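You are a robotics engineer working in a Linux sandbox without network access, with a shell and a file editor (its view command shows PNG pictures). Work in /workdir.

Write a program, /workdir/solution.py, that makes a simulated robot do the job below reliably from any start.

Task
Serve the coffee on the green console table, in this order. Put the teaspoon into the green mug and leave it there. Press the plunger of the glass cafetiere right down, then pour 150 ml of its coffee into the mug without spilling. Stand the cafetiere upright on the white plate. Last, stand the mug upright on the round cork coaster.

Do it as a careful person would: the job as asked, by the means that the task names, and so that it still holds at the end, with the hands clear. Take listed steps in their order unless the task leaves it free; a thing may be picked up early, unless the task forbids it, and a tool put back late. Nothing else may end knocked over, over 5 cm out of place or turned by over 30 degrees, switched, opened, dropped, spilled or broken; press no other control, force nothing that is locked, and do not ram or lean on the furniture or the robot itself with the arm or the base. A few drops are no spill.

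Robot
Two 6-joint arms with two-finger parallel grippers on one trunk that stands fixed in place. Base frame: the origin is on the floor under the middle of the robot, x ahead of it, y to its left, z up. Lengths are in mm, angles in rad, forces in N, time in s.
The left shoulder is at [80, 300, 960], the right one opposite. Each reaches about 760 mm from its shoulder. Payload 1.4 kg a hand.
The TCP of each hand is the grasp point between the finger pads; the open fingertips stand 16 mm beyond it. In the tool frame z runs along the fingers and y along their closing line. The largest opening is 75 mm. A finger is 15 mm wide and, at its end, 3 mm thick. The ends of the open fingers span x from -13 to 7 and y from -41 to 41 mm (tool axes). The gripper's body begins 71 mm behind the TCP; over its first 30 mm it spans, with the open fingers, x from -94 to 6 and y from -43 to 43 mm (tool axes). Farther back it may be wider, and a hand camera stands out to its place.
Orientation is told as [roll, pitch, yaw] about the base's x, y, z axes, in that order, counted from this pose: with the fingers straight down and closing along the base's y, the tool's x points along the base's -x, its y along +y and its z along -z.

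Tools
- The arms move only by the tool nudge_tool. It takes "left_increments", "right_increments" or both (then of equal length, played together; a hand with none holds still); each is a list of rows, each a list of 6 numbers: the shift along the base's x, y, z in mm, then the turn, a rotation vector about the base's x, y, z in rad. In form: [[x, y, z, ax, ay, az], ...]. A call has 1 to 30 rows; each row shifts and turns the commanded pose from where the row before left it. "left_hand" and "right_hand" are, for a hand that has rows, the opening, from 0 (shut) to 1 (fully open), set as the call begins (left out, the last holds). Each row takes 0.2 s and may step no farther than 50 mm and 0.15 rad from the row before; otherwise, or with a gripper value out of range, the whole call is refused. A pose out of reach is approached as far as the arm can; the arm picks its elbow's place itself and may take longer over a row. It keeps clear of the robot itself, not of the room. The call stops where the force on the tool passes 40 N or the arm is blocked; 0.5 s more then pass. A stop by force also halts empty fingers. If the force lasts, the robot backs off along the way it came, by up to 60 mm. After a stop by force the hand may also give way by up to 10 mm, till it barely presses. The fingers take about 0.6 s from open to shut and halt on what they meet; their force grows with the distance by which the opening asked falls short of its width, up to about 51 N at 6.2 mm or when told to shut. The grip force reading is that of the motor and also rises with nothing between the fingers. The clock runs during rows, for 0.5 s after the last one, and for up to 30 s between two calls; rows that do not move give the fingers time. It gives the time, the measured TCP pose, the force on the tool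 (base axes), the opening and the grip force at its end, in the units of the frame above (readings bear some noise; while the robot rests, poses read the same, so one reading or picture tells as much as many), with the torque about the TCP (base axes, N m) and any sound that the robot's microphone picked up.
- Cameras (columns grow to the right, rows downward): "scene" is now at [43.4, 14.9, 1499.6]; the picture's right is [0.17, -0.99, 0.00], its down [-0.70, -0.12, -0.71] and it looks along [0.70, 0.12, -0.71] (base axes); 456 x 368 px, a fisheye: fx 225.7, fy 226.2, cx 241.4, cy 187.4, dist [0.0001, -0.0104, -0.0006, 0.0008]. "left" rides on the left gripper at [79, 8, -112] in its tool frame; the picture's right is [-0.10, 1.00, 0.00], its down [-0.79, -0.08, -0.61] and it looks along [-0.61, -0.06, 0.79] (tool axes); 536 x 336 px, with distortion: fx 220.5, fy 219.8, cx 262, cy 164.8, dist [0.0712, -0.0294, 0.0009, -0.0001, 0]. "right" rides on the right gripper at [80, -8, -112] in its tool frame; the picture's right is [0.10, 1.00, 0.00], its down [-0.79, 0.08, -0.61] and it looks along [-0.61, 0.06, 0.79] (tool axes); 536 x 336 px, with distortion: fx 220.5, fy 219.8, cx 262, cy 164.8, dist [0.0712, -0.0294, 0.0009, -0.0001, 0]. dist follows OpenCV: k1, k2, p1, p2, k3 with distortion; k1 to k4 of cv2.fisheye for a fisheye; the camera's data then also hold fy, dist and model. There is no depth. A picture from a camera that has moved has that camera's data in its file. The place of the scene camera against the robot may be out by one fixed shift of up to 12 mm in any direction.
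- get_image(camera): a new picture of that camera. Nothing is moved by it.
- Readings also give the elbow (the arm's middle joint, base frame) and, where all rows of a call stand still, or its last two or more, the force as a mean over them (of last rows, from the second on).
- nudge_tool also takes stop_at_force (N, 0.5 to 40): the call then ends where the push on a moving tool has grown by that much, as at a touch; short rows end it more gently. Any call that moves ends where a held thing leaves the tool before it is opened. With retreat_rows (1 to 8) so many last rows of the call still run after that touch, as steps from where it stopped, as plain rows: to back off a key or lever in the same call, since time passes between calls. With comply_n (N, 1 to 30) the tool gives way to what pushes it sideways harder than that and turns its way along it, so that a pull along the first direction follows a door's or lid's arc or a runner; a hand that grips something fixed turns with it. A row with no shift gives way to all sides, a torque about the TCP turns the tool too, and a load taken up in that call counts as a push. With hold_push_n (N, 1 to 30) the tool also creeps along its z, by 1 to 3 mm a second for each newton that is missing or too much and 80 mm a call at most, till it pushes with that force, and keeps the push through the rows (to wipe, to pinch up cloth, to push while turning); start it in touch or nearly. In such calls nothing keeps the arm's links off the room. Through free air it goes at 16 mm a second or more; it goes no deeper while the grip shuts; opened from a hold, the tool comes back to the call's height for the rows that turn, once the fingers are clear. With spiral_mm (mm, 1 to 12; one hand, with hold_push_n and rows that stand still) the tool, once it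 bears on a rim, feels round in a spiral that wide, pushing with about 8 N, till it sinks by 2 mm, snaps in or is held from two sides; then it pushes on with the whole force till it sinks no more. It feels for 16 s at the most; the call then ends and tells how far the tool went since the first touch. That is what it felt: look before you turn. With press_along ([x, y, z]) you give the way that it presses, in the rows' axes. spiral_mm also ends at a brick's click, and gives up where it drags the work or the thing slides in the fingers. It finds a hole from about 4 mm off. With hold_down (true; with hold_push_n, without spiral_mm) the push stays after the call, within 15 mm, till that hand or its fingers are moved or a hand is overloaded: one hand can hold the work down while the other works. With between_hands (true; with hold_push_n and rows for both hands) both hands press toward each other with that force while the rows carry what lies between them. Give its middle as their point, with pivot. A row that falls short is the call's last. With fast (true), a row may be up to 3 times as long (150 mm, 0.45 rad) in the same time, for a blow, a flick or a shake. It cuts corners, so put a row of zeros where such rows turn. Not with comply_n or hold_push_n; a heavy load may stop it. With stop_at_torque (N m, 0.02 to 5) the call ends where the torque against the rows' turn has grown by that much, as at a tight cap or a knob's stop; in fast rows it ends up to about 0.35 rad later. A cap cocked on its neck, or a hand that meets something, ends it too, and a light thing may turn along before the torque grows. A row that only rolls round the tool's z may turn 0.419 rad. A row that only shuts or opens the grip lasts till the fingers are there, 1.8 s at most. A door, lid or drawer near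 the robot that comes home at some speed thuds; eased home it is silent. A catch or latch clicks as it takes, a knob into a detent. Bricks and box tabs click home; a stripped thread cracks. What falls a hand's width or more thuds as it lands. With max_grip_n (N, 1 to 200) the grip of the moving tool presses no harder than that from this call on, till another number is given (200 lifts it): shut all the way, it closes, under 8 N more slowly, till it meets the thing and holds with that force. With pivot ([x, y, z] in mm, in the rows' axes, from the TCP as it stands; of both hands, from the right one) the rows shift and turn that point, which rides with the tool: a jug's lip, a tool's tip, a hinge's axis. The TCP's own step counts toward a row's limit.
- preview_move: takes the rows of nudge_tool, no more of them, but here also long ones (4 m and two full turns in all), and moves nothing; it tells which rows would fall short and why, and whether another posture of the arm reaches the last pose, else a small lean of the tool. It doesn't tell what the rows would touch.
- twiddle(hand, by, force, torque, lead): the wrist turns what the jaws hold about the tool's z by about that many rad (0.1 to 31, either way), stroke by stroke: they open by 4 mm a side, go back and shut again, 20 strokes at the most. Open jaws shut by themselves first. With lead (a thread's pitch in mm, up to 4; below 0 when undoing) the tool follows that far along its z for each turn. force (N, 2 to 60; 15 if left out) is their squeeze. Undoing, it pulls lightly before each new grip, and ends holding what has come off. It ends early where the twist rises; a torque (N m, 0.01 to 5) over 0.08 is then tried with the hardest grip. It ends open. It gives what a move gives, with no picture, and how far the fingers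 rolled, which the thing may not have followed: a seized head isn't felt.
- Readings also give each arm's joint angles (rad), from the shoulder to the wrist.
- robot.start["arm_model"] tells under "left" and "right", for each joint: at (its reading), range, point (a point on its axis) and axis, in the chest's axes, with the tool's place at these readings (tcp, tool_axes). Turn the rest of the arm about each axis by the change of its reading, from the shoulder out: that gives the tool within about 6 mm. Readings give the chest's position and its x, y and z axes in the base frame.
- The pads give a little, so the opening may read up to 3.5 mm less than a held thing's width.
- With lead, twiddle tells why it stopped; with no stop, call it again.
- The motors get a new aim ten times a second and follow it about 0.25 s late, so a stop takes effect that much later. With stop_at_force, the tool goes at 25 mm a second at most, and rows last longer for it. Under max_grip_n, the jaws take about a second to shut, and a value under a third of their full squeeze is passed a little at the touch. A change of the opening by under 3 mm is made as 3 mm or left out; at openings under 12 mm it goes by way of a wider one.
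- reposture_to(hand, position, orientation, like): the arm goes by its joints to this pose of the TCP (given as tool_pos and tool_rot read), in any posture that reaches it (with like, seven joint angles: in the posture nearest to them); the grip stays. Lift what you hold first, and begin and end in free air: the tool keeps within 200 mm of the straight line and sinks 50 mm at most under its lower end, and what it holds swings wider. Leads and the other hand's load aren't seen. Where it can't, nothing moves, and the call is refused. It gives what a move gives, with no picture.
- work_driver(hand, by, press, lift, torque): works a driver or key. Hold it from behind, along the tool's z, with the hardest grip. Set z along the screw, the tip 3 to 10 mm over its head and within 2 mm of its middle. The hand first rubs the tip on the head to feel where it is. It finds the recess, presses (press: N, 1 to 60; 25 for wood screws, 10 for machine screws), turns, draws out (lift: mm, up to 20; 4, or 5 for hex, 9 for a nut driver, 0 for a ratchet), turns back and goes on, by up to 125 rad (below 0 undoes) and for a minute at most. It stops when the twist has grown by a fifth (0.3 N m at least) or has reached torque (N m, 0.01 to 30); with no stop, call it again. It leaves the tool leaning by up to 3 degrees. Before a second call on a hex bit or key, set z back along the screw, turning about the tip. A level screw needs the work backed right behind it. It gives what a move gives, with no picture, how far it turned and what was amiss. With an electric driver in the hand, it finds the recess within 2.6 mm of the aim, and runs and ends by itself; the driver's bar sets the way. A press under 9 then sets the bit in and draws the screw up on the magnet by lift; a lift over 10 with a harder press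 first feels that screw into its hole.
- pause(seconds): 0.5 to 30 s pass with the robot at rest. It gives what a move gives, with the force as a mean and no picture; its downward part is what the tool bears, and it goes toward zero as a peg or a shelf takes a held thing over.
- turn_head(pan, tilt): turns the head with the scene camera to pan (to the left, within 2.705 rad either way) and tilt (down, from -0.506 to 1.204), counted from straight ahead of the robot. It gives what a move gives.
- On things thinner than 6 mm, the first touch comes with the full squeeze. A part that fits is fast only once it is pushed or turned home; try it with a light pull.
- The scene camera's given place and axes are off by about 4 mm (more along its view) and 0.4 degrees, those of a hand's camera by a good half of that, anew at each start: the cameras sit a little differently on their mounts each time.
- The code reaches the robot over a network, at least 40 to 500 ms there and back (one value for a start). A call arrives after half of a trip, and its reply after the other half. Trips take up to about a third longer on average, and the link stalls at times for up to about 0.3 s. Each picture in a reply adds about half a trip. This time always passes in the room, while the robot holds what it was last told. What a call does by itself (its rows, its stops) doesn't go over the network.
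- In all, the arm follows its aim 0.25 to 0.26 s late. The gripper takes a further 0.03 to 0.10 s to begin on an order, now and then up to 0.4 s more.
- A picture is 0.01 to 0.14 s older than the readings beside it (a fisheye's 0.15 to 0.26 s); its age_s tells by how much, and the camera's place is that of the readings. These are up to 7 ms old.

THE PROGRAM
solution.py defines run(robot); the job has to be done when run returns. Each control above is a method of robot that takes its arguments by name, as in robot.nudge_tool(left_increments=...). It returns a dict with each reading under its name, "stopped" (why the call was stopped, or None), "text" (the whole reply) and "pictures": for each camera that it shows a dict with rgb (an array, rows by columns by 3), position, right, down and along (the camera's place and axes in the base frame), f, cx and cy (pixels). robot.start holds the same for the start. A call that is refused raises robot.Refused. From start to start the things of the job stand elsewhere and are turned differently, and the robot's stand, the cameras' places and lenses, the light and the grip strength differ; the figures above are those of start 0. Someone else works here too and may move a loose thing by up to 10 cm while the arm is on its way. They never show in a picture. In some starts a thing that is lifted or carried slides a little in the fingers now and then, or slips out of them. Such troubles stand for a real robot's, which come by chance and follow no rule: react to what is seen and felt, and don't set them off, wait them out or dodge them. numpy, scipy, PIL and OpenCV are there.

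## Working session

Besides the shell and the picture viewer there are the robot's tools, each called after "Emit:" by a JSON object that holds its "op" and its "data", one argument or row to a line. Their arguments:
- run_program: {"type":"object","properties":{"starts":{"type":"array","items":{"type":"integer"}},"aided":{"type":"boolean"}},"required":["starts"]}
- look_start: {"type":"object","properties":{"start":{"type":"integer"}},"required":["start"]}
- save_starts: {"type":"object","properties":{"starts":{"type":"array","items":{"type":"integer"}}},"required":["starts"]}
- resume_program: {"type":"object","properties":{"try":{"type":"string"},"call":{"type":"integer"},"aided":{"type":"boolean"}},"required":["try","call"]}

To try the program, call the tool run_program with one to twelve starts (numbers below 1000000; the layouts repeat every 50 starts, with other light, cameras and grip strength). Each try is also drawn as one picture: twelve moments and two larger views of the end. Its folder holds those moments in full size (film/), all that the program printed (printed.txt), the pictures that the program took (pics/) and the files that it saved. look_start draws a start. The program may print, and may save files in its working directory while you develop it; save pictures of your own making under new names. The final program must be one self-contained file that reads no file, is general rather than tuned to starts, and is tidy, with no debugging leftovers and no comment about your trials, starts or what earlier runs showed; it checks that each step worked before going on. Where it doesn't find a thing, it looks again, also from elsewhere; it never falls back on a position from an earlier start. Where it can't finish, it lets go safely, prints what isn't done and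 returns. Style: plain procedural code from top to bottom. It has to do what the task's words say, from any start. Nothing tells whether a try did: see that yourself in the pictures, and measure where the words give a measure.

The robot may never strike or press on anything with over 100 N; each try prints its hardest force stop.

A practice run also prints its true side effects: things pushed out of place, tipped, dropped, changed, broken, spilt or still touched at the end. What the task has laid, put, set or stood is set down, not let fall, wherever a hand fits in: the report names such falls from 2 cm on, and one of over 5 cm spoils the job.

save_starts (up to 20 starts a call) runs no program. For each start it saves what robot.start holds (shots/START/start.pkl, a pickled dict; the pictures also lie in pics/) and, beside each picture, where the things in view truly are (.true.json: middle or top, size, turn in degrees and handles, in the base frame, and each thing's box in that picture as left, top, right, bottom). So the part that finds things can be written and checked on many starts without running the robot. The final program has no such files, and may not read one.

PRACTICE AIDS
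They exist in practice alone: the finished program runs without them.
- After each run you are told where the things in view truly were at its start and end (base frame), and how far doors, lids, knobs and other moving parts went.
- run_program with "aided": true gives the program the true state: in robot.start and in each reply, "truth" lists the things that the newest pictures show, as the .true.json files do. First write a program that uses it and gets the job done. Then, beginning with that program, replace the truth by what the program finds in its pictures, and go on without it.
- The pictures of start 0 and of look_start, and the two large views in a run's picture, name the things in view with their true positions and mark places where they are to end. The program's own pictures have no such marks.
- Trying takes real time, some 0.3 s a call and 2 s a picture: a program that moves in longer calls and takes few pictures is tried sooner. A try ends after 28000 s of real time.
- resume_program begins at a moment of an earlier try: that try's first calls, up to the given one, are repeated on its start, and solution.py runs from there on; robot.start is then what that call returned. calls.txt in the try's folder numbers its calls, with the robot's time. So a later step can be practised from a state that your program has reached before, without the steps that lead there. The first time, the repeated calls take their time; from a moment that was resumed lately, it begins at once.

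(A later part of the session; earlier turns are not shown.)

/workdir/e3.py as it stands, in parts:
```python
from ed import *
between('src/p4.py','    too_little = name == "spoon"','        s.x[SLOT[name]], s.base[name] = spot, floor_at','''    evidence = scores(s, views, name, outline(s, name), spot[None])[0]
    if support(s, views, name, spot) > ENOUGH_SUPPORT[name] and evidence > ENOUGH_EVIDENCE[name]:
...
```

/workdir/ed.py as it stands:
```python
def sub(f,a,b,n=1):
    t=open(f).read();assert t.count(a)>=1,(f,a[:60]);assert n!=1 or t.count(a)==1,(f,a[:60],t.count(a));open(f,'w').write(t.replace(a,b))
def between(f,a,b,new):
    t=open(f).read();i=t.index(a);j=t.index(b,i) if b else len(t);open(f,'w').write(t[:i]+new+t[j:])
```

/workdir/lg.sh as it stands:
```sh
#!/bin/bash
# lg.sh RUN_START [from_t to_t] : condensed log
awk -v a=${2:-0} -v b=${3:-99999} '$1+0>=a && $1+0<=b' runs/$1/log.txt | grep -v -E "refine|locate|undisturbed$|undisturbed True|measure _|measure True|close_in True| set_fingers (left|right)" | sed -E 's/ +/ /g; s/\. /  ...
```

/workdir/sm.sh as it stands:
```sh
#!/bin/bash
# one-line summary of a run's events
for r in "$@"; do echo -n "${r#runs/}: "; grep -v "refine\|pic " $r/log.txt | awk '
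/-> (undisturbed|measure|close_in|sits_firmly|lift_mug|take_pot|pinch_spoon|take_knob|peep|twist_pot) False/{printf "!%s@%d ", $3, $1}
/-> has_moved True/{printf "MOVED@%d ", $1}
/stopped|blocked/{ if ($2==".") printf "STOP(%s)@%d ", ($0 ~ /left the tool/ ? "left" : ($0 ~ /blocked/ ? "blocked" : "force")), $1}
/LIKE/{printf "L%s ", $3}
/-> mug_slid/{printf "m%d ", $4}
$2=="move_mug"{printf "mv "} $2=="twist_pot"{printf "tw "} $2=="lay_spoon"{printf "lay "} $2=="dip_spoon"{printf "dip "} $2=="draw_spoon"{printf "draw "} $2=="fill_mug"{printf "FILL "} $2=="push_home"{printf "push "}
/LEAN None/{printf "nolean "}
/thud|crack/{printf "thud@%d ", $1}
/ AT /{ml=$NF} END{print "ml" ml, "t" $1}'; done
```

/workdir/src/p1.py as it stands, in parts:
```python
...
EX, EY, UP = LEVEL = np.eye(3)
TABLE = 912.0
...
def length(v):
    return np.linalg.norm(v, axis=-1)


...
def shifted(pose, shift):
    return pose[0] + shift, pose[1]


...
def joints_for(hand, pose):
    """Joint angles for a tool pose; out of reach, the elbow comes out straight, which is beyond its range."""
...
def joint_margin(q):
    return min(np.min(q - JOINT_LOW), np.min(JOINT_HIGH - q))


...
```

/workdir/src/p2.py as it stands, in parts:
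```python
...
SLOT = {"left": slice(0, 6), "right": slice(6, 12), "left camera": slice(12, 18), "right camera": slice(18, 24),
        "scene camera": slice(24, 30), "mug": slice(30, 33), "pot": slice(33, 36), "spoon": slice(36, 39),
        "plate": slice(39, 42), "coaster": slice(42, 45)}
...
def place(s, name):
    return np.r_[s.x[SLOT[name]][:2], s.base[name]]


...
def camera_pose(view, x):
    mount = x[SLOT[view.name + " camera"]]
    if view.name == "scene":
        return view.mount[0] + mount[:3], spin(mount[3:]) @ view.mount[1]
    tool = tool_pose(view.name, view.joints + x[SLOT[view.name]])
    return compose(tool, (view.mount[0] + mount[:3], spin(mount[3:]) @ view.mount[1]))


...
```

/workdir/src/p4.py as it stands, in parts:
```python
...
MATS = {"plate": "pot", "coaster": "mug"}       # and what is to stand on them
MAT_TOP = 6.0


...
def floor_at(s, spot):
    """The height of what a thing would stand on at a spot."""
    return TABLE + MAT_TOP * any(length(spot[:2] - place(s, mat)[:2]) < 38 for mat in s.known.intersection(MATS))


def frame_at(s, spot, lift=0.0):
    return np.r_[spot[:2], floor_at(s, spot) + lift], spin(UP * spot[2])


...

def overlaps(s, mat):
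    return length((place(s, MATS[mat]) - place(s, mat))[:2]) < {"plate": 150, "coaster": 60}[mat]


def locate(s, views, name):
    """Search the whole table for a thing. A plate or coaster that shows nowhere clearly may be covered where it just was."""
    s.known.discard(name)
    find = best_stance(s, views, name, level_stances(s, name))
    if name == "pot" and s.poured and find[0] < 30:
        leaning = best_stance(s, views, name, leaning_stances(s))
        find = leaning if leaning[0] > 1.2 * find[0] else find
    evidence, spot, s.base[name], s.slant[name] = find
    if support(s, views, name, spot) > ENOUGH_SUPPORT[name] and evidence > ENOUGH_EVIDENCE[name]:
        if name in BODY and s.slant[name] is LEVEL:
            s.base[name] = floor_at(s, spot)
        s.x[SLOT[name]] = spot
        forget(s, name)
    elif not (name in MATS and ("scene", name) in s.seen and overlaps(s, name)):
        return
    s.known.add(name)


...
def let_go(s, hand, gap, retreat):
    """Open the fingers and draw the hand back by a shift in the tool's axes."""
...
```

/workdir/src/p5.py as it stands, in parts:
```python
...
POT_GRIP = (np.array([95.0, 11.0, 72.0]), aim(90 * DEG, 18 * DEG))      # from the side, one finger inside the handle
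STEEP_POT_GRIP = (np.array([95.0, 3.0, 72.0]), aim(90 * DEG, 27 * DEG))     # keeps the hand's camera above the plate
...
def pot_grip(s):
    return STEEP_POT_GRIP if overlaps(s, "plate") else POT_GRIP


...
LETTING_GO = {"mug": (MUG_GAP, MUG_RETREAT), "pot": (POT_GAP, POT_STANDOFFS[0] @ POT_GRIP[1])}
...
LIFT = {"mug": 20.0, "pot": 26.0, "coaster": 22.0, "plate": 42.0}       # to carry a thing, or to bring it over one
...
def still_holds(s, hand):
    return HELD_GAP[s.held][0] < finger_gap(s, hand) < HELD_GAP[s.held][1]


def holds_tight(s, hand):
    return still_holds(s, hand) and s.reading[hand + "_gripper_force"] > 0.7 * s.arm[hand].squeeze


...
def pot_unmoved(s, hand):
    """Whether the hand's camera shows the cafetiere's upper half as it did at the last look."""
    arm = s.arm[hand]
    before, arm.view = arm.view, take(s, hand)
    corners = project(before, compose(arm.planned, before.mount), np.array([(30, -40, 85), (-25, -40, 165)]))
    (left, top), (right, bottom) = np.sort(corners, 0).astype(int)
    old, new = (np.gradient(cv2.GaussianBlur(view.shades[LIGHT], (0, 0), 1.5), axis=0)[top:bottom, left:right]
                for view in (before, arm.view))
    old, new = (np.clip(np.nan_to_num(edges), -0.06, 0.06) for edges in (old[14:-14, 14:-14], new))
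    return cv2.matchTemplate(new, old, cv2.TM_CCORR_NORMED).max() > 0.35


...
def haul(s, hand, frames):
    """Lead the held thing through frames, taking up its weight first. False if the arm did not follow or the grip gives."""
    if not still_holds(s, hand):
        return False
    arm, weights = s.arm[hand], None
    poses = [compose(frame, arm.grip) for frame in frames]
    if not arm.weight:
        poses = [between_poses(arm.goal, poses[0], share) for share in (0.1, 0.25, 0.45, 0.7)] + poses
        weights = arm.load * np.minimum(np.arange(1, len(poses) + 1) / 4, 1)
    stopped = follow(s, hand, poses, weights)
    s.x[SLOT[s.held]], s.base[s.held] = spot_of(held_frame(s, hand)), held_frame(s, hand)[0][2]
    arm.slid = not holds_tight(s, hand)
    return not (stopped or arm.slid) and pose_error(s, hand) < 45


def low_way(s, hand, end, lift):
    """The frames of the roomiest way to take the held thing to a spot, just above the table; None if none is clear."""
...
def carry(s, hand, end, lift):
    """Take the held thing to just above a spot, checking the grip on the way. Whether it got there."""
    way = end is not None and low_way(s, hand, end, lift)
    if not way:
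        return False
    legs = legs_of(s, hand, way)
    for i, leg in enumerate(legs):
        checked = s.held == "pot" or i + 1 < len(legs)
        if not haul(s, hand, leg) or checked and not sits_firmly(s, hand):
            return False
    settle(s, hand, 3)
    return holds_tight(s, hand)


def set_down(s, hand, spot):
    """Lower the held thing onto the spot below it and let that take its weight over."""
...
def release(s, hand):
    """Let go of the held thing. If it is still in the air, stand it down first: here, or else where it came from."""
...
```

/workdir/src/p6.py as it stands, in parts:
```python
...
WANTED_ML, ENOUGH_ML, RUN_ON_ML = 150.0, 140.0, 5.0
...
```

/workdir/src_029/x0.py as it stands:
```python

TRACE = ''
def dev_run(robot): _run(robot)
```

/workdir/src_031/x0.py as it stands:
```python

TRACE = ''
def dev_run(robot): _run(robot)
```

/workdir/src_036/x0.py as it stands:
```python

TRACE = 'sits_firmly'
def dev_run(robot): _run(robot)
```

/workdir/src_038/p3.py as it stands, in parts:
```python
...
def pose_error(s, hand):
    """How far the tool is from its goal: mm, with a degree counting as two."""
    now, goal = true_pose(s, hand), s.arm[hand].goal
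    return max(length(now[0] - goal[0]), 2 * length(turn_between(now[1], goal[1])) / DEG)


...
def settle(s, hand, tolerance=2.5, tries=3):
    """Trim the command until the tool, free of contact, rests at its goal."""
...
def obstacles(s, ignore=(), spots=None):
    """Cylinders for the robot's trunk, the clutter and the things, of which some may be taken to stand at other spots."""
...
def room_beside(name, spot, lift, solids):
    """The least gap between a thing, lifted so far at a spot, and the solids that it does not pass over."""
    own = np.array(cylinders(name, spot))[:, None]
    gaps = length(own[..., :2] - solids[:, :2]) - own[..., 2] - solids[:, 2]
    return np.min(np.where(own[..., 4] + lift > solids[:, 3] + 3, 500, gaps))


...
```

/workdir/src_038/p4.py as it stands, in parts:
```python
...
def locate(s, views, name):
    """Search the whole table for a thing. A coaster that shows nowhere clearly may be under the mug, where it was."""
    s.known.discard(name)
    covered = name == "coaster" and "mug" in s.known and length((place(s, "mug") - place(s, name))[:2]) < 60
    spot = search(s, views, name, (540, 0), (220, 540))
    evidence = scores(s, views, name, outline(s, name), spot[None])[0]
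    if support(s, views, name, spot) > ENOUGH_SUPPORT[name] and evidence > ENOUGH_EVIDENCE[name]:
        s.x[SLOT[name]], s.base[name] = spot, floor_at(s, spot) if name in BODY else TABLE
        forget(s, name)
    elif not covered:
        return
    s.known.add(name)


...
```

Emit:
{"op": "resume_program", "data": {
  "try": "038_start137",
  "call": 182
}}

```text
start 137: the program ran to its end; ended at 517 s after 45 calls; force stops 0; side effects: cafetiere tipped; spilled 235 ml or g; cafetiere was not pressed home; something was spilt; picture: runs/049_start137/film.png
truly, at the start (base frame, mm): teaspoon middle [435.0, 230.0, 919.0], turned 68.0 degrees; green mug middle [562.0, 143.0, 962.0], turned 125.0 degrees; cafetiere plunger middle [520.0, 0.0, 1115.0], slid to 0.2 (shut 0.0, open 118.0); cafetiere middle [520.0, -28.0, 996.0], turned -90.0 degrees; side plate middle [482.0, -262.0, 922.0], turned -99.0 degrees; coaster middle [596.0, 361.0, 915.0], turned 156.0 degrees; left console drawer middle [547.0, 226.0, 808.0], slid to 0.0 (shut 0.0, open 270.0); fork middle [598.0, 227.0, 798.0], turned -180.0 degrees; middle console drawer middle [547.0, -90.0, 808.0], slid to 0.0 (shut 0.0, open 270.0); right console drawer middle [547.0, -407.0, 808.0], slid to 0.0 (shut 0.0, open 270.0); cafetiere lid middle [520.0, 0.0, 1094.0], turned -90.0 degrees; colander middle [590.0, 245.0, 604.0], turned -145.0 degrees; mixing bowl middle [590.0, 245.0, 578.0], turned -180.0 degrees; blender dial middle [641.0, -518.0, 986.0], turned to 0.0 degrees (shut 0.0, open 90.0)
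truly, at the end (base frame, mm): teaspoon middle [446.0, 143.0, 982.0], turned -159.0 degrees; green mug middle [415.0, 158.0, 962.0], turned 117.0 degrees; cafetiere plunger middle [576.0, -88.0, 959.0], slid to 114.1 (shut 0.0, open 118.0); cafetiere middle [570.0, -85.0, 987.0], turned 93.0 degrees; side plate middle [482.0, -262.0, 922.0], turned -99.0 degrees; coaster middle [596.0, 361.0, 915.0], turned 156.0 degrees; blender dial middle [641.0, -518.0, 986.0], turned to 0.0 degrees (shut 0.0, open 90.0); right console drawer middle [547.0, -407.0, 808.0], slid to 0.0 (shut 0.0, open 270.0); left console drawer middle [547.0, 226.0, 808.0], slid to 0.0 (shut 0.0, open 270.0); grey cookbook middle [730.0, -390.0, 1054.0], turned -180.0 degrees; black cookbook middle [732.0, -350.0, 1058.0], turned -180.0 degrees; red cookbook middle [734.0, -310.0, 1051.0], turned -180.0 degrees; blender jug middle [710.0, -524.0, 1195.0], turned -168.0 degrees; blender rotor middle [738.0, -518.0, 1099.0], turned to -0.0 degrees (shut 0.0, open 360.0); white cookbook middle [737.0, -276.0, 1041.0], turned 180.0 degrees
truly, parts that move: cafetiere plunger slides from 0 (shut) to 118 (open) mm: 0.2 at the start, 0.2 to 118 on the way, 114.1 at the end; left console drawer slides from 0 (shut) to 270 (open) mm: 0 at the start, 0 to 0 on the way, 0 at the end; middle console drawer slides from 0 (shut) to 270 (open) mm: 0 at the start, 0 to 0 on the way, 0 at the end; right console drawer slides from 0 (shut) to 270 (open) mm: 0 at the start, 0 to 0 on the way, 0 at the end; blender dial turns from 0 (shut) to 90 (open) degrees: 0 at the start, 0 to 0 on the way, 0 at the end; blender rotor turns from 0 (shut) to 360 (open) degrees: -0 at the start, -0 to -0 on the way, -0 at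 the end
failed
```

```bash
cd /workdir && for r in 048 049; do echo == $r; W=150 ./lg.sh ${r}_start137 304 600 | grep -v "travel\|pic \|sits_firmly right\|1100\]\|sits_firmly True\|best_stance _\|SNAP" | head -42; done
```

```text
== 048
 305.2  r 3 <[537 -220 1026] h46 p18 r2> err [-0.8 -2.9 -0.4] [0.2 0.5 -0.2] lag 42 F [-8.5,2.2,-9.7] gap 11.5 52.2 w7.7 
 305.2 LIKE 0.81 [0 0]
 306.5  r 3 <[547 -251 1026] h51 p18 r2> err [-2.1 -2.9 -3] [0.3 1.4 -0.4] lag 40 F [-9.7,3.3,-10.8] gap 20.9 15.7 w7.7 
 306.5 -> carry False
 306.5 release right
 306.5 let_go right 41.00 [10.3 -0 -96.5]
 307.8  r 1 <[547 -251 1026] h51 p18 r2> err [-0.8 -4.9 -12.7] [-1.4 1.2 -0.7] lag 16 F [0.9,-1.3,-1.0] gap 11.5 52.0 w0.0 
 309.2 -> set_fingers 40.50
 311.2  r 7 <[486 -324 1046] h51 p18 r2> err [0 -2.7 -2.4] [0.3 0.6 -0.4] lag 9 F [1.0,0.8,-2.9] gap 40.5 0.0 w0.0 
 318.1 -> best_stance (13.05,[482 -270 -0],912.00,_)
 318.1 -> best_stance (3.02,[348 -540 2.1],912.00,_)
 318.1 -> best_stance (16.41,[523.9 -170.2 -1.3],916.00,_)
 318.1 AT coaster [599.5 355.8 2.2] mug [426.9 136.7 116.2] plate [483.1 -264.3 -2] pot [523.1 -173.7 -83.7] knob 209.0 lean -111 ml 152
 318.1 pot_onto_plate
 318.1 take_pot
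 318.1 close_in right pot <[95 3 72] h92 p26 r6> _ 41.00
 351.9  r 22 <[442 -270 1017] h6 p27 r0> err [-2.7 -2 -1] [0.2 0 -0.3] lag 3 F [0.6,-0.5,-0.6] gap 41.2 0.1 w0.0 
 354.3  r 4 <[492 -268 1000] h7 p27 r0> err [-1.5 -2.5 -0.9] [0.2 -0.1 -0.3] lag 7 F [-4.7,0.5,-1.5] gap 41.2 0.0 w0.0 
 357.1  r 6 <[541 -262 996] h9 p27 r0> err [-3.3 -2.6 0.7] [0.1 0 -0.1] lag 5 F [-5.9,-0.3,-0.6] gap 41.2 0.1 w0.0 
 357.9  r 1 <[541 -262 996] h9 p27 r0> err [0.8 -0.7 1] [-0.2 -0.2 -0.4] lag 6 F [-4.0,-0.5,-1.2] gap 41.2 0.1 w0.0 
 359.3 -> set_fingers 11.50
 359.3 -> take_pot True
 359.3 stand_on right plate _
 359.3 carry right [479.4 -261.2 -0.7] 42.00
 361.1  r 5 <[541 -269 1026] h10 p27 r2> err [0.6 0.1 -3.8] [0.4 -0 0] lag 76 F [0.6,0.8,-9.9] gap 11.5 51.8 w7.2 
 361.1 LIKE 0.95 [-2 1]
 363.3  r 7 <[568 -279 1026] h39 p27 r2> err [-2.2 -0.4 -2.8] [0.5 0.5 -0.1] lag 44 F [-3.3,2.7,-7.2] gap 11.5 51.9 w7.2 
 363.3 LIKE 0.87 [0 0]
 365.1  r 5 <[565 -299 1026] h51 p27 r2> err [-2.3 0.2 -6.7] [0.6 0.7 0.1] lag 42 F [5.4,-2.1,-5.9] gap 11.5 52.0 w7.2 
 365.1 LIKE 0.77 [6 8]
 366.2  r 2 <[554 -320 1026] h51 p27 r2> err [-1.3 -0.9 -8.5] [0.6 1 -0.1] lag 50 F [1.7,-0.3,-9.1] gap 11.5 52.1 w7.2 
 366.2 LIKE 0.96 [0 0]
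 367.1  r 1 <[554 -320 1026] h51 p27 r2> err [-1.3 1.1 -0.5] [0.3 0.3 0.3] lag 48 F [-5.8,3.2,-11.8] gap 11.5 51.6 w8.4 
 367.1 -> carry True
 367.1 has_moved plate
 367.1 -> has_moved False
 367.1 set_down right [479.4 -261.2 -0.7]
 370.8  r 12 <[554 -320 990] h50 p27 r0> err [0.2 -1.4 -0.7] [0.1 0.2 -0.2] lag 4 F [5.9,-2.2,1.1] gap 11.5 51.7 w0.0 
 370.8 release right
 370.8 let_go right 41.00 [10.3 -0 -96.5]
 371.6  r 1 <[554 -320 990] h50 p27 r0> err [0.2 -1.4 -0.7] [0.1 0.2 -0.2] lag 4 F [5.8,-1.9,1.7] gap 11.5 52.7 w0.0 
 373.8 -> set_fingers 41.40
== 049
 306.2  r 3 <[537 -220 1026] h46 p18 r2> err [-2.7 1.9 2.8] [2 1.4 0.8] lag 39 F [-5.6,1.0,-7.2] gap 23.5 5.7 w7.7 
 307.6  r 2 <[537 -220 1026] h46 p18 r2> err [0 1.9 11.2] [1.6 -0.7 0.2] lag 0 F [0.5,-0.3,-1.2] gap 12.7 51.6 w7.7 stopped in row 2 (right hand): the
 307.6 -> carry False
 307.6 release right
 311.3  r 15 <[428 -80 1026] h-12 p18 r2> err [9.5 1.2 38.6] [6.8 -7.6 -3.2] lag 27 F [-2.3,-8.7,-6.0] gap 11.5 51.9 w7.7 
 311.3 set_down right [461.8 23.1 -1.9]
 314.9  r 15 <[445 -71 984] h-16 p18 r0> err [15.8 17.2 77] [10.5 -12.2 -1.2] lag 81 F [-0.1,-0.1,11.6] gap 11.5 51.5 w0.0 
 314.9 let_go right 41.00 [10.3 -0 -96.5]
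 315.9  r 1 <[461 -54 1061] h-14 p9 r14> err [-1 1.9 3.7] [-0.6 -0.5 0.5] lag 5 F [-0.5,0.2,1.7] gap 11.5 52.1 w0.0 
 317.3 -> set_fingers 40.70
 319.3  r 7 <[368 -27 1066] h-14 p9 r14> err [-1.4 3.8 2.8] [-0 -0.4 0.5] lag 5 F [1.5,1.5,-0.9] gap 40.7 0.0 w0.0 
 333.0 -> best_stance (3.01,[348 -540 2.1],912.00,_)
 333.0 -> best_stance (2.52,[577 -224.2 0.5],916.00,_)
 365.7  l 13 <[320 270 1170] h-12 p40 r-0> err [-2.6 1.5 1.1] [-0 -0.2 0.1] lag 7 F [0.4,2.8,-1.8] gap 0.0 35.5 w0.0 
 369.1  r 13 <[320 -270 1170] h12 p40 r0> err [-0.3 2.9 6.3] [0.3 -0.7 0.3] lag 3 F [-0.6,-2.2,-3.2] gap 0.0 34.6 w0.0 
 370.4 -> best_stance (4.86,[322 -500 2],912.00,_)
 370.4 -> best_stance (6.43,[338.2 -278.9 2.1],923.00,_)
 408.4 -> best_stance (2.52,[347 -542 2.1],912.00,_)
 408.4 -> best_stance (2.68,[576.8 -224.2 0.5],916.00,_)
 408.4 AT coaster [598.2 355.3 2.3] mug [426.6 136.4 116.5] plate [479.8 -267.3 -3.2] knob 209.0 lean -111 ml 152
 440.1 -> best_stance (3.34,[352 -542 2.1],912.00,_)
 440.1 -> best_stance (3.73,[576.7 -224.6 0.5],916.00,_)
 473.9  l 14 <[320 270 1170] h-12 p40 r-0> err [-2.5 1 1.5] [0.1 -0.3 0.3] lag 6 F [0.9,2.0,0.4] gap 0.0 35.0 w0.0 
 477.2  r 13 <[320 -270 1170] h12 p40 r0> err [-0.8 2.2 5.3] [0.7 -0.9 0.1] lag 2 F [0.6,-1.4,0.5] gap 0.0 34.3 w0.0 
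 478.5 -> best_stance (4.94,[318 -542 1.8],912.00,_)
 478.5 -> best_stance (4.90,[460.9 -233.3 -0.3],925.00,_)
 515.8 -> best_stance (2.48,[345 -542 2.1],912.00,_)
 515.8 -> best_stance (3.65,[576.4 -227.5 0.5],916.00,_)
 515.8 AT coaster [598.2 355.3 2.4] mug [426.5 136.4 116.1] plate [479.3 -267.5 -3.6] knob 209.0 lean -111 ml 152
 515.8 AT coaster [598.2 355.3 2.4] mug [426.5 136.4 116.1] plate [479.3 -267.5 -3.6] knob 209.0 lean -111 ml 152
```

```bash
cd /workdir && ./sm.sh runs/036* runs/037* runs/038* | grep -o "^[^ ]*\|L[0-9.]*\|FILL" | tr '\n' ' ' | sed 's/ 03/\n03/g' | paste - - - | column -t -s$'\t'; sed -n '/^def release/,/^def stand_on/p' src/p5.py
```

```text
def release(s, hand):
    """Let go of the held thing. If it is still in the air, stand it down first: here, or else where it came from."""
    arm, name = s.arm[hand], s.held
    if arm.weight and still_holds(s, hand):
        here, drawn_back = s.x[SLOT[name]].copy(), shifted(arm.goal, 0.6 * arm.goal[1] @ LETTING_GO[name][1])
        room = room_beside(name, here, 20 * (floor_at(s, here) > TABLE), obstacles(s, [name]))
        if name == "pot" and arm.slid:      # it has sunk till its foot touched something, and is not to be dragged
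            arm.grip = shifted(arm.grip, 0.6 * (s.base[name] - TABLE) * UP)
        elif room < 0 or joint_margin(joints_for(hand, drawn_back)) < 0:
            haul(s, hand, low_way(s, hand, arm.home, LIFT["plate"]) or [frame_at(s, here, LIFT[name])])
        if still_holds(s, hand):
            set_down(s, hand, s.x[SLOT[name]].copy())
    let_go(s, hand, *LETTING_GO[name])


def stand_on(s, hand, name, plan):bash: column: command not found
```

```bash
cd /workdir && for r in runs/036* runs/037* runs/038*; do echo -n "${r#runs/0}: "; ./sm.sh $r | grep -o "L0[0-9.]*\|FILL" | tr '\n' ' '; echo -n "| "; done | sed 's/_start/_/g; s/L0//g' | fold -w 200
```

```text
36_101: .92 FILL | 36_103: .30 .94 FILL | 36_104: .82 FILL | 36_106: | 36_107: .86 FILL | 36_109: .92 FILL | 36_110: .83 FILL .85 FILL | 36_111: .64 FILL | 36_112: .89 FILL | 36_126: .09 .86 FILL | 36
_138: .25 .15 .89 FILL | 36_143: .89 FILL | 37_106: .79 FILL .84 .75 | 37_110: .72 FILL .93 .58 | 37_115: .88 FILL .96 .96 | 37_116: .79 FILL .94 .78 | 37_117: .77 FILL .94 .83 | 37_118: .84 FILL .89 
.87 | 37_120: .92 FILL .96 .96 | 37_121: .93 FILL .91 .66 | 37_122: .76 FILL .89 .68 | 37_127: .68 FILL .98 .62 | 37_128: .71 FILL .95 .58 | 37_129: .76 FILL .95 .97 | 38_130: .71 FILL .93 .96 | 38_13
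1: .92 FILL .89 .92 | 38_132: .89 FILL .85 .72 | 38_134: .95 FILL .97 .92 | 38_135: .86 FILL .86 .71 | 38_136: .80 FILL .86 .52 | 38_137: .23 .82 FILL .92 .75 .22 | 38_139: .35 FILL .88 .41 | 38_142: 
.19 .90 FILL .76 .67 | 38_145: | 
```

```bash
cd /workdir && export OMP_NUM_THREADS=1 OPENBLAS_NUM_THREADS=1 && cat > e.py <<'EOF'
from ed import *
between('src/p5.py', 'def release', 'def stand_on', '''def release(s, hand):
    """Let go of the held thing. If it is still in the air, stand it down first: here, or else where it came from."""
    arm, name = s.arm[hand], s.held
    if arm.weight and still_holds(s, hand):
        here, drawn_back = s.x[SLOT[name]].copy(), shifted(arm.goal, 0.6 * arm.goal[1] @ LETTING_GO[name][1])
        sunk = name == "pot" and arm.slid       # till its foot touched something; it is not to be dragged over the plate
        arm.grip = shifted(arm.grip, sunk * np.clip(0.6 * (s.base[name] - TABLE), 0, 25) * UP)
        solids = obstacles(s, [name, "plate"] if sunk else [name])
        room = room_beside(name, here, 20 * (floor_at(s, here) > TABLE), solids)
        if room < 0 or joint_margin(joints_for(hand, drawn_back)) < 0:
            haul(s, hand, low_way(s, hand, arm.home, LIFT["plate"]) or [frame_at(s, here, LIFT[name])])
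        if still_holds(s, hand):
            set_down(s, hand, s.x[SLOT[name]].copy())
    let_go(s, hand, *LETTING_GO[name])


''')
sub('src/p5.py', '''    arm.slid = not holds_tight(s, hand)
    return not (stopped or arm.slid) and pose_error(s, hand) < 45
''', '''    arm.slid = bool(stopped) or pose_error(s, hand) > 45 or not holds_tight(s, hand)
    return not arm.slid
''')
sub('src/p5.py', '''    return cv2.matchTemplate(new, old, cv2.TM_CCORR_NORMED).max() > 0.35
''', '''    same_background = length(camera_pose(before, s.x)[0] - camera_pose(arm.view, s.x)[0]) < 50
    return cv2.matchTemplate(new, old, cv2.TM_CCORR_NORMED).max() > (0.5 if same_background else 0.35)
''')
sub('src/p5.py', '''    settle(s, hand, 3)
    return holds_tight(s, hand)
''', '''    settle(s, hand, 3)
    s.arm[hand].slid = not holds_tight(s, hand)
    return not s.arm[hand].slid
''')
EOF
PYTHONPATH=/workdir python e.py; ./build.sh src/x5.py; cat resume.txt
```

```text
2036 solution.py
038_start137 6 82 2 1 0 4
```

Emit:
{"op": "resume_program", "data": {
  "try": "038_start137",
  "call": 182
}}

```text
start 137: the program ran to its end; ended at 377 s after 45 calls; force stops 0; side effects: none; picture: runs/050_start137/film.png
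truly, at the start (base frame, mm): teaspoon middle [435.0, 230.0, 919.0], turned 68.0 degrees; green mug middle [562.0, 143.0, 962.0], turned 125.0 degrees; cafetiere plunger middle [520.0, 0.0, 1115.0], slid to 0.2 (shut 0.0, open 118.0); cafetiere middle [520.0, -28.0, 996.0], turned -90.0 degrees; side plate middle [482.0, -262.0, 922.0], turned -99.0 degrees; coaster middle [596.0, 361.0, 915.0], turned 156.0 degrees; left console drawer middle [547.0, 226.0, 808.0], slid to 0.0 (shut 0.0, open 270.0); fork middle [598.0, 227.0, 798.0], turned -180.0 degrees; middle console drawer middle [547.0, -90.0, 808.0], slid to 0.0 (shut 0.0, open 270.0); right console drawer middle [547.0, -407.0, 808.0], slid to 0.0 (shut 0.0, open 270.0); cafetiere lid middle [520.0, 0.0, 1094.0], turned -90.0 degrees; colander middle [590.0, 245.0, 604.0], turned -145.0 degrees; mixing bowl middle [590.0, 245.0, 578.0], turned -180.0 degrees; blender dial middle [641.0, -518.0, 986.0], turned to 0.0 degrees (shut 0.0, open 90.0)
truly, at the end (base frame, mm): teaspoon middle [446.0, 143.0, 982.0], turned -159.0 degrees; green mug middle [415.0, 158.0, 962.0], turned 117.0 degrees; cafetiere plunger middle [485.0, -261.0, 1004.0], slid to 118.0 (shut 0.0, open 118.0); cafetiere middle [507.0, -278.0, 1002.0], turned -39.0 degrees; side plate middle [482.0, -261.0, 922.0], turned -100.0 degrees; coaster middle [596.0, 361.0, 915.0], turned 156.0 degrees; cafetiere lid middle [485.0, -261.0, 1100.0], turned -39.0 degrees; blender dial middle [641.0, -518.0, 986.0], turned to 0.0 degrees (shut 0.0, open 90.0); right console drawer middle [547.0, -407.0, 808.0], slid to 0.0 (shut 0.0, open 270.0); left console drawer middle [547.0, 226.0, 808.0], slid to 0.0 (shut 0.0, open 270.0); grey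 cookbook middle [730.0, -390.0, 1054.0], turned -180.0 degrees; black cookbook middle [732.0, -350.0, 1058.0], turned -180.0 degrees; red cookbook middle [734.0, -310.0, 1051.0], turned -180.0 degrees; blender jug middle [710.0, -524.0, 1195.0], turned -168.0 degrees; blender rotor middle [738.0, -518.0, 1099.0], turned to -0.0 degrees (shut 0.0, open 360.0); white cookbook middle [737.0, -276.0, 1041.0], turned -180.0 degrees
truly, parts that move: cafetiere plunger slides from 0 (shut) to 118 (open) mm: 0.2 at the start, 0.2 to 118 on the way, 118 at the end; left console drawer slides from 0 (shut) to 270 (open) mm: 0 at the start, 0 to 0 on the way, 0 at the end; middle console drawer slides from 0 (shut) to 270 (open) mm: 0 at the start, 0 to 0 on the way, 0 at the end; right console drawer slides from 0 (shut) to 270 (open) mm: 0 at the start, 0 to 0 on the way, 0 at the end; blender dial turns from 0 (shut) to 90 (open) degrees: 0 at the start, 0 to 0 on the way, 0 at the end; blender rotor turns from 0 (shut) to 360 (open) degrees: -0 at the start, -0 to -0 on the way, -0 at the end
```

```bash
cd /workdir && W=150 ./lg.sh 050_start137 304 600 | grep -v "travel\|pic \|sits_firmly right\|1100\]\|sits_firmly True\|best_stance _\|SNAP" | head -24
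```

```text
 305.2  r 3 <[537 -220 1026] h46 p18 r2> err [-2.2 -2.1 -2.9] [0.5 1.3 -0.2] lag 45 F [-2.6,-0.3,-5.3] gap 22.1 12.1 w7.7 
 306.4  r 2 <[537 -220 1026] h46 p18 r2> err [2.8 1.1 8.2] [1 -0.7 0.3] lag 0 F [0.7,-0.2,-1.1] gap 12.0 51.6 w7.7 stopped in row 2 (right hand): the 
 306.4 -> carry False
 306.4 release right
 306.4 set_down right [465 -159.7 -0.8]
 309.2  r 11 <[541 -218 1009] h46 p18 r0> err [4.4 2.2 24.8] [2 -3.5 0.7] lag 25 F [4.7,-1.5,5.2] gap 12.0 51.7 w0.0 
 309.2 let_go right 41.00 [10.3 -0 -96.5]
 310.1  r 1 <[545 -215 1034] h46 p14 r-1> err [-0.6 0.7 1.5] [0.2 -0.2 0.1] lag 1 F [4.8,-2.0,2.2] gap 12.0 51.8 w0.0 
 311.9 -> set_fingers 40.90
 313.9  r 7 <[479 -285 1047] h46 p14 r-1> err [-0.6 2.3 1.2] [0.5 -0 0.5] lag 5 F [4.3,-1.3,0.2] gap 40.9 0.0 w0.0 
 322.0 -> best_stance (7.77,[490 -275 0],912.00,_)
 322.0 -> best_stance (18.63,[467 -153 -0.5],912.00,_)
 322.0 -> best_stance (46.20,[468.5 -174.7 -1.1],916.00,_)
 322.0 AT coaster [598.9 355.5 2.2] mug [426.3 136.6 116.2] plate [480.9 -266.6 -2.9] pot [468.9 -175.2 -65.6] knob 209.0 lean -111 ml 152
 322.0 pot_onto_plate
 322.0 take_pot
 322.0 close_in right pot <[95 3 72] h92 p25 r5> _ 41.00
 350.6  r 16 <[424 -291 1019] h24 p27 r-0> err [0.2 1.4 3.2] [0.2 -0.1 0.2] lag 3 F [1.5,-1.7,1.7] gap 41.2 0.1 w0.0 
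 353.0  r 4 <[472 -273 1001] h25 p27 r0> err [-1.3 0.2 1.8] [0.3 -0 0.3] lag 5 F [-4.3,-0.5,-1.0] gap 41.2 0.2 w0.0 
 356.0  r 6 <[514 -254 995] h26 p27 r0> err [-1.5 0.6 1.6] [0.1 -0.3 -0.2] lag 5 F [-4.5,-1.0,-0.5] gap 41.2 0.1 w0.0 
 357.6 -> set_fingers 12.40
 357.6 -> take_pot True
 357.6 stand_on right plate _
 357.6 carry right [477.1 -263.6 -0.7] 42.00
```

```bash
cd /workdir && export OMP_NUM_THREADS=1 OPENBLAS_NUM_THREADS=1; cat sim.py; cat src/x0.py
```

```text
# kinematic whole-program simulation with stubbed vision.  sim.py "range(50)" [chaos seed]
exec(open('/workdir/dv.py').read());exec(open('/workdir/src/p9.py').read())
import traceback,os,warnings;warnings.simplefilter('ignore')
VERB=int(os.environ.get('V',0))
class W: pass
def table_shift(T):
    for k,y in(('middle',-140),('left',176),('right',-457)):
        if k+' console drawer' in T: c=T[k+' console drawer']['centre'];return np.array([c[0]-547,c[1]-y])
def foot_at(y):
    y=y-W.sh[1]
    return W.sh[0]+np.select([y>460,y>215,y>-235,y>-450,y>-740],[999,830,710,635,670],999)
def true_clutter():
    ys=np.arange(-660,680,40.);return np.array([(min(920,foot_at(y-18),foot_at(y+18))+35,y,35,TABLE+240,0) for y in ys])
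def bare_table(s,m,r):
    P=m[:2]+np.vstack([k*r*toward(np.arange(12)*np.pi/6)[:,:2] for k in(.5,1)])
    ok=(P[:,0]>380+W.sh[0])&(P[:,0]<foot_at(P[:,1]))&(P[:,1]<460+W.sh[1])
    for n,rr in(('plate',100),('coaster',50)): ok&=length(P-W.T[n][:2])>rr
    return ok.mean()>.85
def note(*a):
    W.notes.append(' '.join(map(str,a)))
    if VERB: print(*a,flush=True)
def setr(s,hand,pose,gap=None):
    r=s.reading=dict(s.reading);r[hand+'_tool_pos']=pose[0];r[hand+'_tool_rot']=Rotation.from_matrix(pose[1]@np.diag([-1.,1,-1])).as_euler('xyz');r['stopped']=None;r[hand+'_gripper_force']=50
    if gap is not None: r[hand+'_finger_gap']=gap
def true_solids(s,ign):
    t=SimpleNamespace(known=set(W.T)-({'spoon'} if W.lean is not None or W.held=='spoon' else set()),x=s.x,knob=W.knob,lean=W.lean,clutter=true_clutter())
    return obstacles(t,ign,W.T)
def follow(s,hand,poses,weights=None,**o):
    arm=s.arm[hand];caller=[f.name for f in traceback.extract_stack()][::-1];trav='travel' in caller[:2]
    if hand+'_hand' in o: setr(s,hand,read_pose(s.reading,hand),75*o[hand+'_hand'])
    near=min(('mug','pot','spoon'),key=lambda n:min(length((p[0][:2]-W.T[n][:2]+(70*toward(W.T[n][2])[:2] if n=='spoon' else 0))) for p in(poses[-1],arm.goal)))
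    ign=[] if trav else [near]+(['spoon'] if 'dip_spoon' in caller else [])
    if W.held and W.hand==hand: ign.append(W.held)
    sol=true_solids(s,ign);oth=balls_now(s,other_hand(hand));who=[c for c in caller if c not in('follow','slide','haul','settle','g')][:2]
    worst=500;jm=9
    for p in poses:
        q=joints_for(hand,p);jm=min(jm,joint_margin(q));c=clearance(hand,q,sol,oth,finger_gap(s,hand),arm.balls if trav else NO_BALLS)
        if W.held in BODY and W.hand==hand:
            f=compose(p,inverse(arm.grip))
            if f[1][2,2]>.99 and 'set_down' not in caller and 'let_go' not in caller: c=min(c,room_beside(W.held,np.r_[f[0][:2],bearing(f[1][:,0])],f[0][2]-TABLE,sol)+0)
        worst=min(worst,c)
    if worst<0 or jm<-.02: note('!%s<%s %s c%.0f j%.2f'%(*who,hand[0],worst,jm))
    if trav and len(poses)>45: note('long%d'%len(poses))
    W.rows+=len(poses);arm.goal=poses[-1];arm.weight=arm.weight if weights is None else weights[-1]
    lag=give(hand,poses[-1],(arm.weight,arm.centre)) if arm.weight>0 else 0
    if lag>78 and 'set_down' not in caller: note('lag%.0f<%s'%(lag,who[0]))
    setr(s,hand,poses[-1])
    if W.held and W.hand==hand:
        f=compose(poses[-1],W.inhand);W.T[W.held]=np.r_[f[0][:2],bearing(f[1][:,0]) if W.held=='spoon' else bearing(f[1][:,1])-np.pi/2];W.tilt=np.arccos(f[1][2,2]);W.f=f
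        if W.chaos and W.slips and W.rng.random()<.12 and (W.held=='spoon' or W.tilt<.2) and 'set_down' not in caller and free(s,W.held,W.T[W.held]):
            note('SLIP',W.held);W.slips-=1;W.T[W.held]=W.T[W.held]+W.rng.normal(0,[4,4,.15]);W.held=None;setr(s,hand,poses[-1],0);return 'left'
    if trav and W.chaos and W.shoves and W.rng.random()<.12 and not(W.held=='pot' and W.ml<100):
        for _ in range(20):
            n=W.rng.choice([k for k in THINGS if k!=W.held and(k!='spoon' or W.lean is None)]);sp=W.T[n]+np.r_[W.rng.uniform(40,100)*toward(W.rng.uniform(0,7))[:2],0]
            if free(s,n,sp,15) and free(s,n,W.T[n]) and min(room_around(balls_now(s,h),np.array(cylinders(n,sp,W.knob))) for h in SIDE)>15:
                note('SHOVE',n,(sp-W.T[n])[:2].round());W.T[n]=sp;W.shoves-=1;break
def free(s,n,sp,room=0):
    c=np.array(cylinders(n,sp));return room_beside(n,sp,0,true_solids(s,[n]))>room and (c[:,0]-c[:,2]).min()>380+W.sh[0] and (c[:,1]+c[:,2]).max()<460+W.sh[1]
def set_fingers(s,hand,gap):
    p=true_pose(s,hand);c=[f.name for f in traceback.extract_stack()]
    if gap==0:
        n='spoon' if 'pinch_spoon' in c else 'mug' if 'lift_mug' in c else 'pot'
        if length((W.T[n]-s.x[SLOT[n]])[:2])<12:
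            gap={'spoon':7,'mug':7,'pot':12}[n]
            if 'take_knob' in c: gap=24;W.k0=bearing(p[1][:,2])
            else: W.held,W.hand=n,hand;W.inhand=compose(inverse(p),(np.r_[W.T[n][:2],s.base[n]],spin(UP*W.T[n][2])))
    else:
        if 'twist_pot' in c and finger_gap(s,hand)==24: W.T['pot']=W.T['pot']+[0,0,wrap(bearing(p[1][:,2])-W.k0)]
        if W.held=='spoon' and W.f[1][2,0]<-.7: W.lean=bearing(-W.f[1][:,0])-W.T['mug'][2]
        elif W.held=='spoon' and p[0][2]>TABLE+40: note('!DROP spoon')
        W.held=None
    setr(s,hand,p,gap);return gap
def see(s,n): s.x[SLOT[n]]=W.T[n]+W.rng.normal(0,[1,1,.02])*W.chaos;s.known.add(n)
def off(s,n): return length((W.T[n]-s.x[SLOT[n]])[:2])
def survey(s):
    for h in SIDE: rest(s,h)
    for h in SIDE:
        if not at_rest(s,h): note('!NOREST',h)
    s.known=set();s.handled=set();W.surveys+=1
    for n in THINGS:
        if n!='spoon' or W.lean is None: see(s,n)
    for n in BODY: s.base[n]=floor_at(s,s.x[SLOT[n]])
    s.front=380+W.sh[0];s.clutter=true_clutter();s.views=W.views;return True
def take(s,c): return None
def undisturbed(s): return all(off(s,n)<15 for n in s.known)
def measure(s,v,n): return off(s,n)<15
def has_moved(s,n):
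    if off(s,n)<15: return False
    see(s,n);return True
def mug_slid(s,h): return 0
def sits_firmly(s,b):
    if W.chaos and W.slips and W.rng.random()<.2: note("SLID");W.slips-=1;return False
    return True
def mug_in_view(s,v): return place(s,'mug')
def spoon_lean(s,v,m): return None if W.lean is None else W.lean+W.T['mug'][2]
def coffee_in_mug(s,v,m): return W.ml
def watch_pour(s): s.poured=W.ml=max(W.ml,(W.tilt/DEG-62)*18);return True
def push_home(s,hand,h,p):
    follow(s,hand,[knob_pose(s,k,h,p) for k in np.linspace(s.knob,KNOB_DOWN,8)]);W.knob=KNOB_DOWN;return 118
def knob_height(s,v): return W.knob
def traced(name,fmt=None):
    f=globals()[name]
    def g(s,*a,**k):
        t0=time.time();r=f(s,*a,**k);m=fmt(s,a,r) if fmt else name
        if m: note(m)
        if time.time()-t0>8 and name=='travel': note('slow%d'%(time.time()-t0))
        return r
    globals()[name]=g
traced('travel',lambda s,a,r:r and '!travel '+r);traced('lay_spoon',lambda s,a,r:'relay');traced('move_mug',lambda s,a,r:'move%.1f'%a[0][0]);traced('twist_pot',lambda s,a,r:'tw%.0f'%(a[0]/DEG)+('' if r else '!'))
traced('peeping_pose',lambda s,a,r:'!nopeep' if r is None else None);traced('low_way',lambda s,a,r:'!nolow' if r is None else None);traced('plate_spot',lambda s,a,r:'!noplate' if r is None else 'pl%.0f'%(r[2]/DEG))
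traced('draw_spoon',lambda s,a,r:'draw%d'%r);traced('best_pick',lambda s,a,r:'P%.1f'%r[0]);traced('best_relay',lambda s,a,r:'R%.1f'%r[0])
def simulate(i,seed):
    st,T=load(i);W.T=truth(T);W.sh=table_shift(T);W.lean=W.held=None;W.knob=KNOB_UP;W.ml=W.rows=W.surveys=0;W.notes=[];W.chaos=seed>0;W.rng=np.random.default_rng(seed*100+i);W.slips=2;W.shoves=1
    s0=state(st);s0.reading=dict(st,left_finger_gap=0);v=make_view(s0,'left',st['pictures']['left']);W.views=[None,v]
    rb=SimpleNamespace(start=st,pause=lambda **k:W.s.reading)
    b=begin
    def bb(r): W.s=b(r);return W.s
    globals()['begin']=bb;t0=time.time()
    try: run(rb)
    except Exception: note('EXC',traceback.format_exc()[-500:])
    globals()['begin']=b
    ok=W.lean is not None and abs(W.ml-150)<12 and length((W.T['pot']-W.T['plate'])[:2])<20 and length((W.T['mug']-W.T['coaster'])[:2])<15
    n=[];[n.append(k) for k in W.notes if not n or n[-1]!=k]
    print('%2d'%i,'ok' if ok else 'FAIL','r%d s%d %ds'%(W.rows,W.surveys,time.time()-t0),'|'.join(n)[:400],flush=True)
if __name__=='__main__':
    for i in eval(sys.argv[1]): simulate(i,int(sys.argv[2]) if len(sys.argv)>2 else 0)

TRACE = 'sits_firmly mug_slid'
def dev_run(robot): _run(robot)
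```

```bash
cd /workdir && export OMP_NUM_THREADS=1 OPENBLAS_NUM_THREADS=1 && sed -i 's/note("SLID");W.slips-=1;return False/note("SLID");W.slips-=1;s.arm[b].slid=True;return False/' sim.py && (timeout 560 python sim.py "range(1,50,8)" 3 > o1.txt 2>&1 & timeout 560 python sim.py "range(4,50,8)" 4 > o2.txt 2>&1; wait); cut -c1-260 o1.txt o2.txt
```

```text
 1 ok r1145 s11 14s P6.4|R1.3|relay|P0.2|tw-72!|SLID|pl-50|SLID|pl-50|SHOVE coaster [42. 84.]
 9 ok r1147 s10 11s SHOVE spoon [-11.  76.]|P0.1|move1.8|SLID|tw27!|SLIP pot|pl-50
17 ok r1086 s11 11s P1.4|move1.7|tw70!|pl-40|SLID|tw-27!|pl-40|SLID|SHOVE coaster [-32.  67.]|pl-50|!carry<stand_on r c-140 j0.09
25 ok r1060 s10 16s P3.1|SHOVE coaster [ 59. -45.]|SLIP mug|move1.0|move1.2|SLIP pot|tw29!|pl-50
33 ok r825 s8 17s P5.0|R1.0|relay|SHOVE coaster [ 30. -35.]|P0.4|move1.2|pl-50|SLID
41 ok r1329 s15 18s Pinf|R1.8|relay|P0.4|SHOVE mug [-72. -40.]|tw163!|tw73!|pl-40|SLID|tw290!|tw212!|tw132!|tw52!|pl-40|!carry<stand_on r c-6 j0.37
49 ok r1143 s12 16s P1.0|SHOVE coaster [-38. -83.]|SLIP mug|move2.3|tw144!|tw65!|tw-2!|SLID|!let_go<release r c30 j-0.14|!travel<rest r c48 j-0.13|tw28!|pl-40
 4 ok r1072 s10 11s P1.0|SLIP mug|move2.7|tw-86!|SLID|!let_go<release r c30 j-0.30|!travel<rest r c37 j-0.27|tw26!|pl-40
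12 ok r1025 s9 12s P1.2|SHOVE plate [  8. -42.]|tw-85!|SLID|pl-50|SLID|pl-50|!carry<stand_on r c-52 j0.70
20 ok r1301 s13 24s P1.0|SLIP spoon|P0.6|move2.6|tw165!|tw86!|SLID|!let_go<release r c30 j-0.30|SHOVE mug [62. 31.]|!travel<rest r c38 j-0.28|move2.3|tw25!|pl-40
28 ok r910 s10 7s P0.2|SHOVE coaster [71.  3.]|P0.2|tw-71!|pl-50|SLID|pl-50|!carry<stand_on r c-97 j0.56|SLID|pl-50|!carry<stand_on r c-100 j0.57
36 ok r1254 s14 22s P0.5|SHOVE coaster [-40. -25.]|move2.7|tw153!|tw71!|SLIP pot|!let_go<release r c31 j-0.30|!travel<rest r c39 j-0.28|tw32!|pl-50|SLIP pot|tw-43!|pl-50
44 ok r943 s9 22s SHOVE coaster [73.  8.]|Pinf|R2.8|SLIP spoon|Pinf|R3.1|SLIP spoon|relay|P1.6|move3.0|pl-40
```

```bash
cd /workdir && export OMP_NUM_THREADS=1 OPENBLAS_NUM_THREADS=1 && cat > e.py <<'EOF'
from ed import *
sub('src/p5.py', '''    return STEEP_POT_GRIP if overlaps(s, "plate") else POT_GRIP
''', '''    by_plate = length((place(s, "pot") - place(s, "plate"))[:2]) < 260
    return STEEP_POT_GRIP if by_plate and s.poured > ENOUGH_ML else POT_GRIP
''')
between('src/p4.py', 'def overlaps', 'def locate', '')
sub('src/p4.py', '''    s.known.discard(name)
    find = best_stance''', '''    s.known.discard(name)
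    covered = name in MATS and ("scene", name) in s.seen and length((place(s, MATS[name]) - place(s, name))[:2]) < MAT_REACH[name]
    find = best_stance''')
sub('src/p4.py', '''    elif not (name in MATS and ("scene", name) in s.seen and overlaps(s, name)):
''', '''    elif not covered:
''')
sub('src/p4.py', 'MAT_TOP = 6.0\n', 'MAT_TOP, MAT_REACH = 6.0, {"plate": 160.0, "coaster": 60.0}\n')
EOF
PYTHONPATH=/workdir python e.py; python sim.py "[41]" 3 | cut -c1-200; ./build.sh src/x0.py
```

```text
41 ok r1054 s11 14s Pinf|R1.8|relay|P0.4|SHOVE mug [-72. -40.]|tw163!|tw73!|pl-40|SLID|pl-40|!carry<stand_on r c-2 j0.99|SLID|pl-40|!carry<stand_on r c-66 j0.72
2015 solution.py
```

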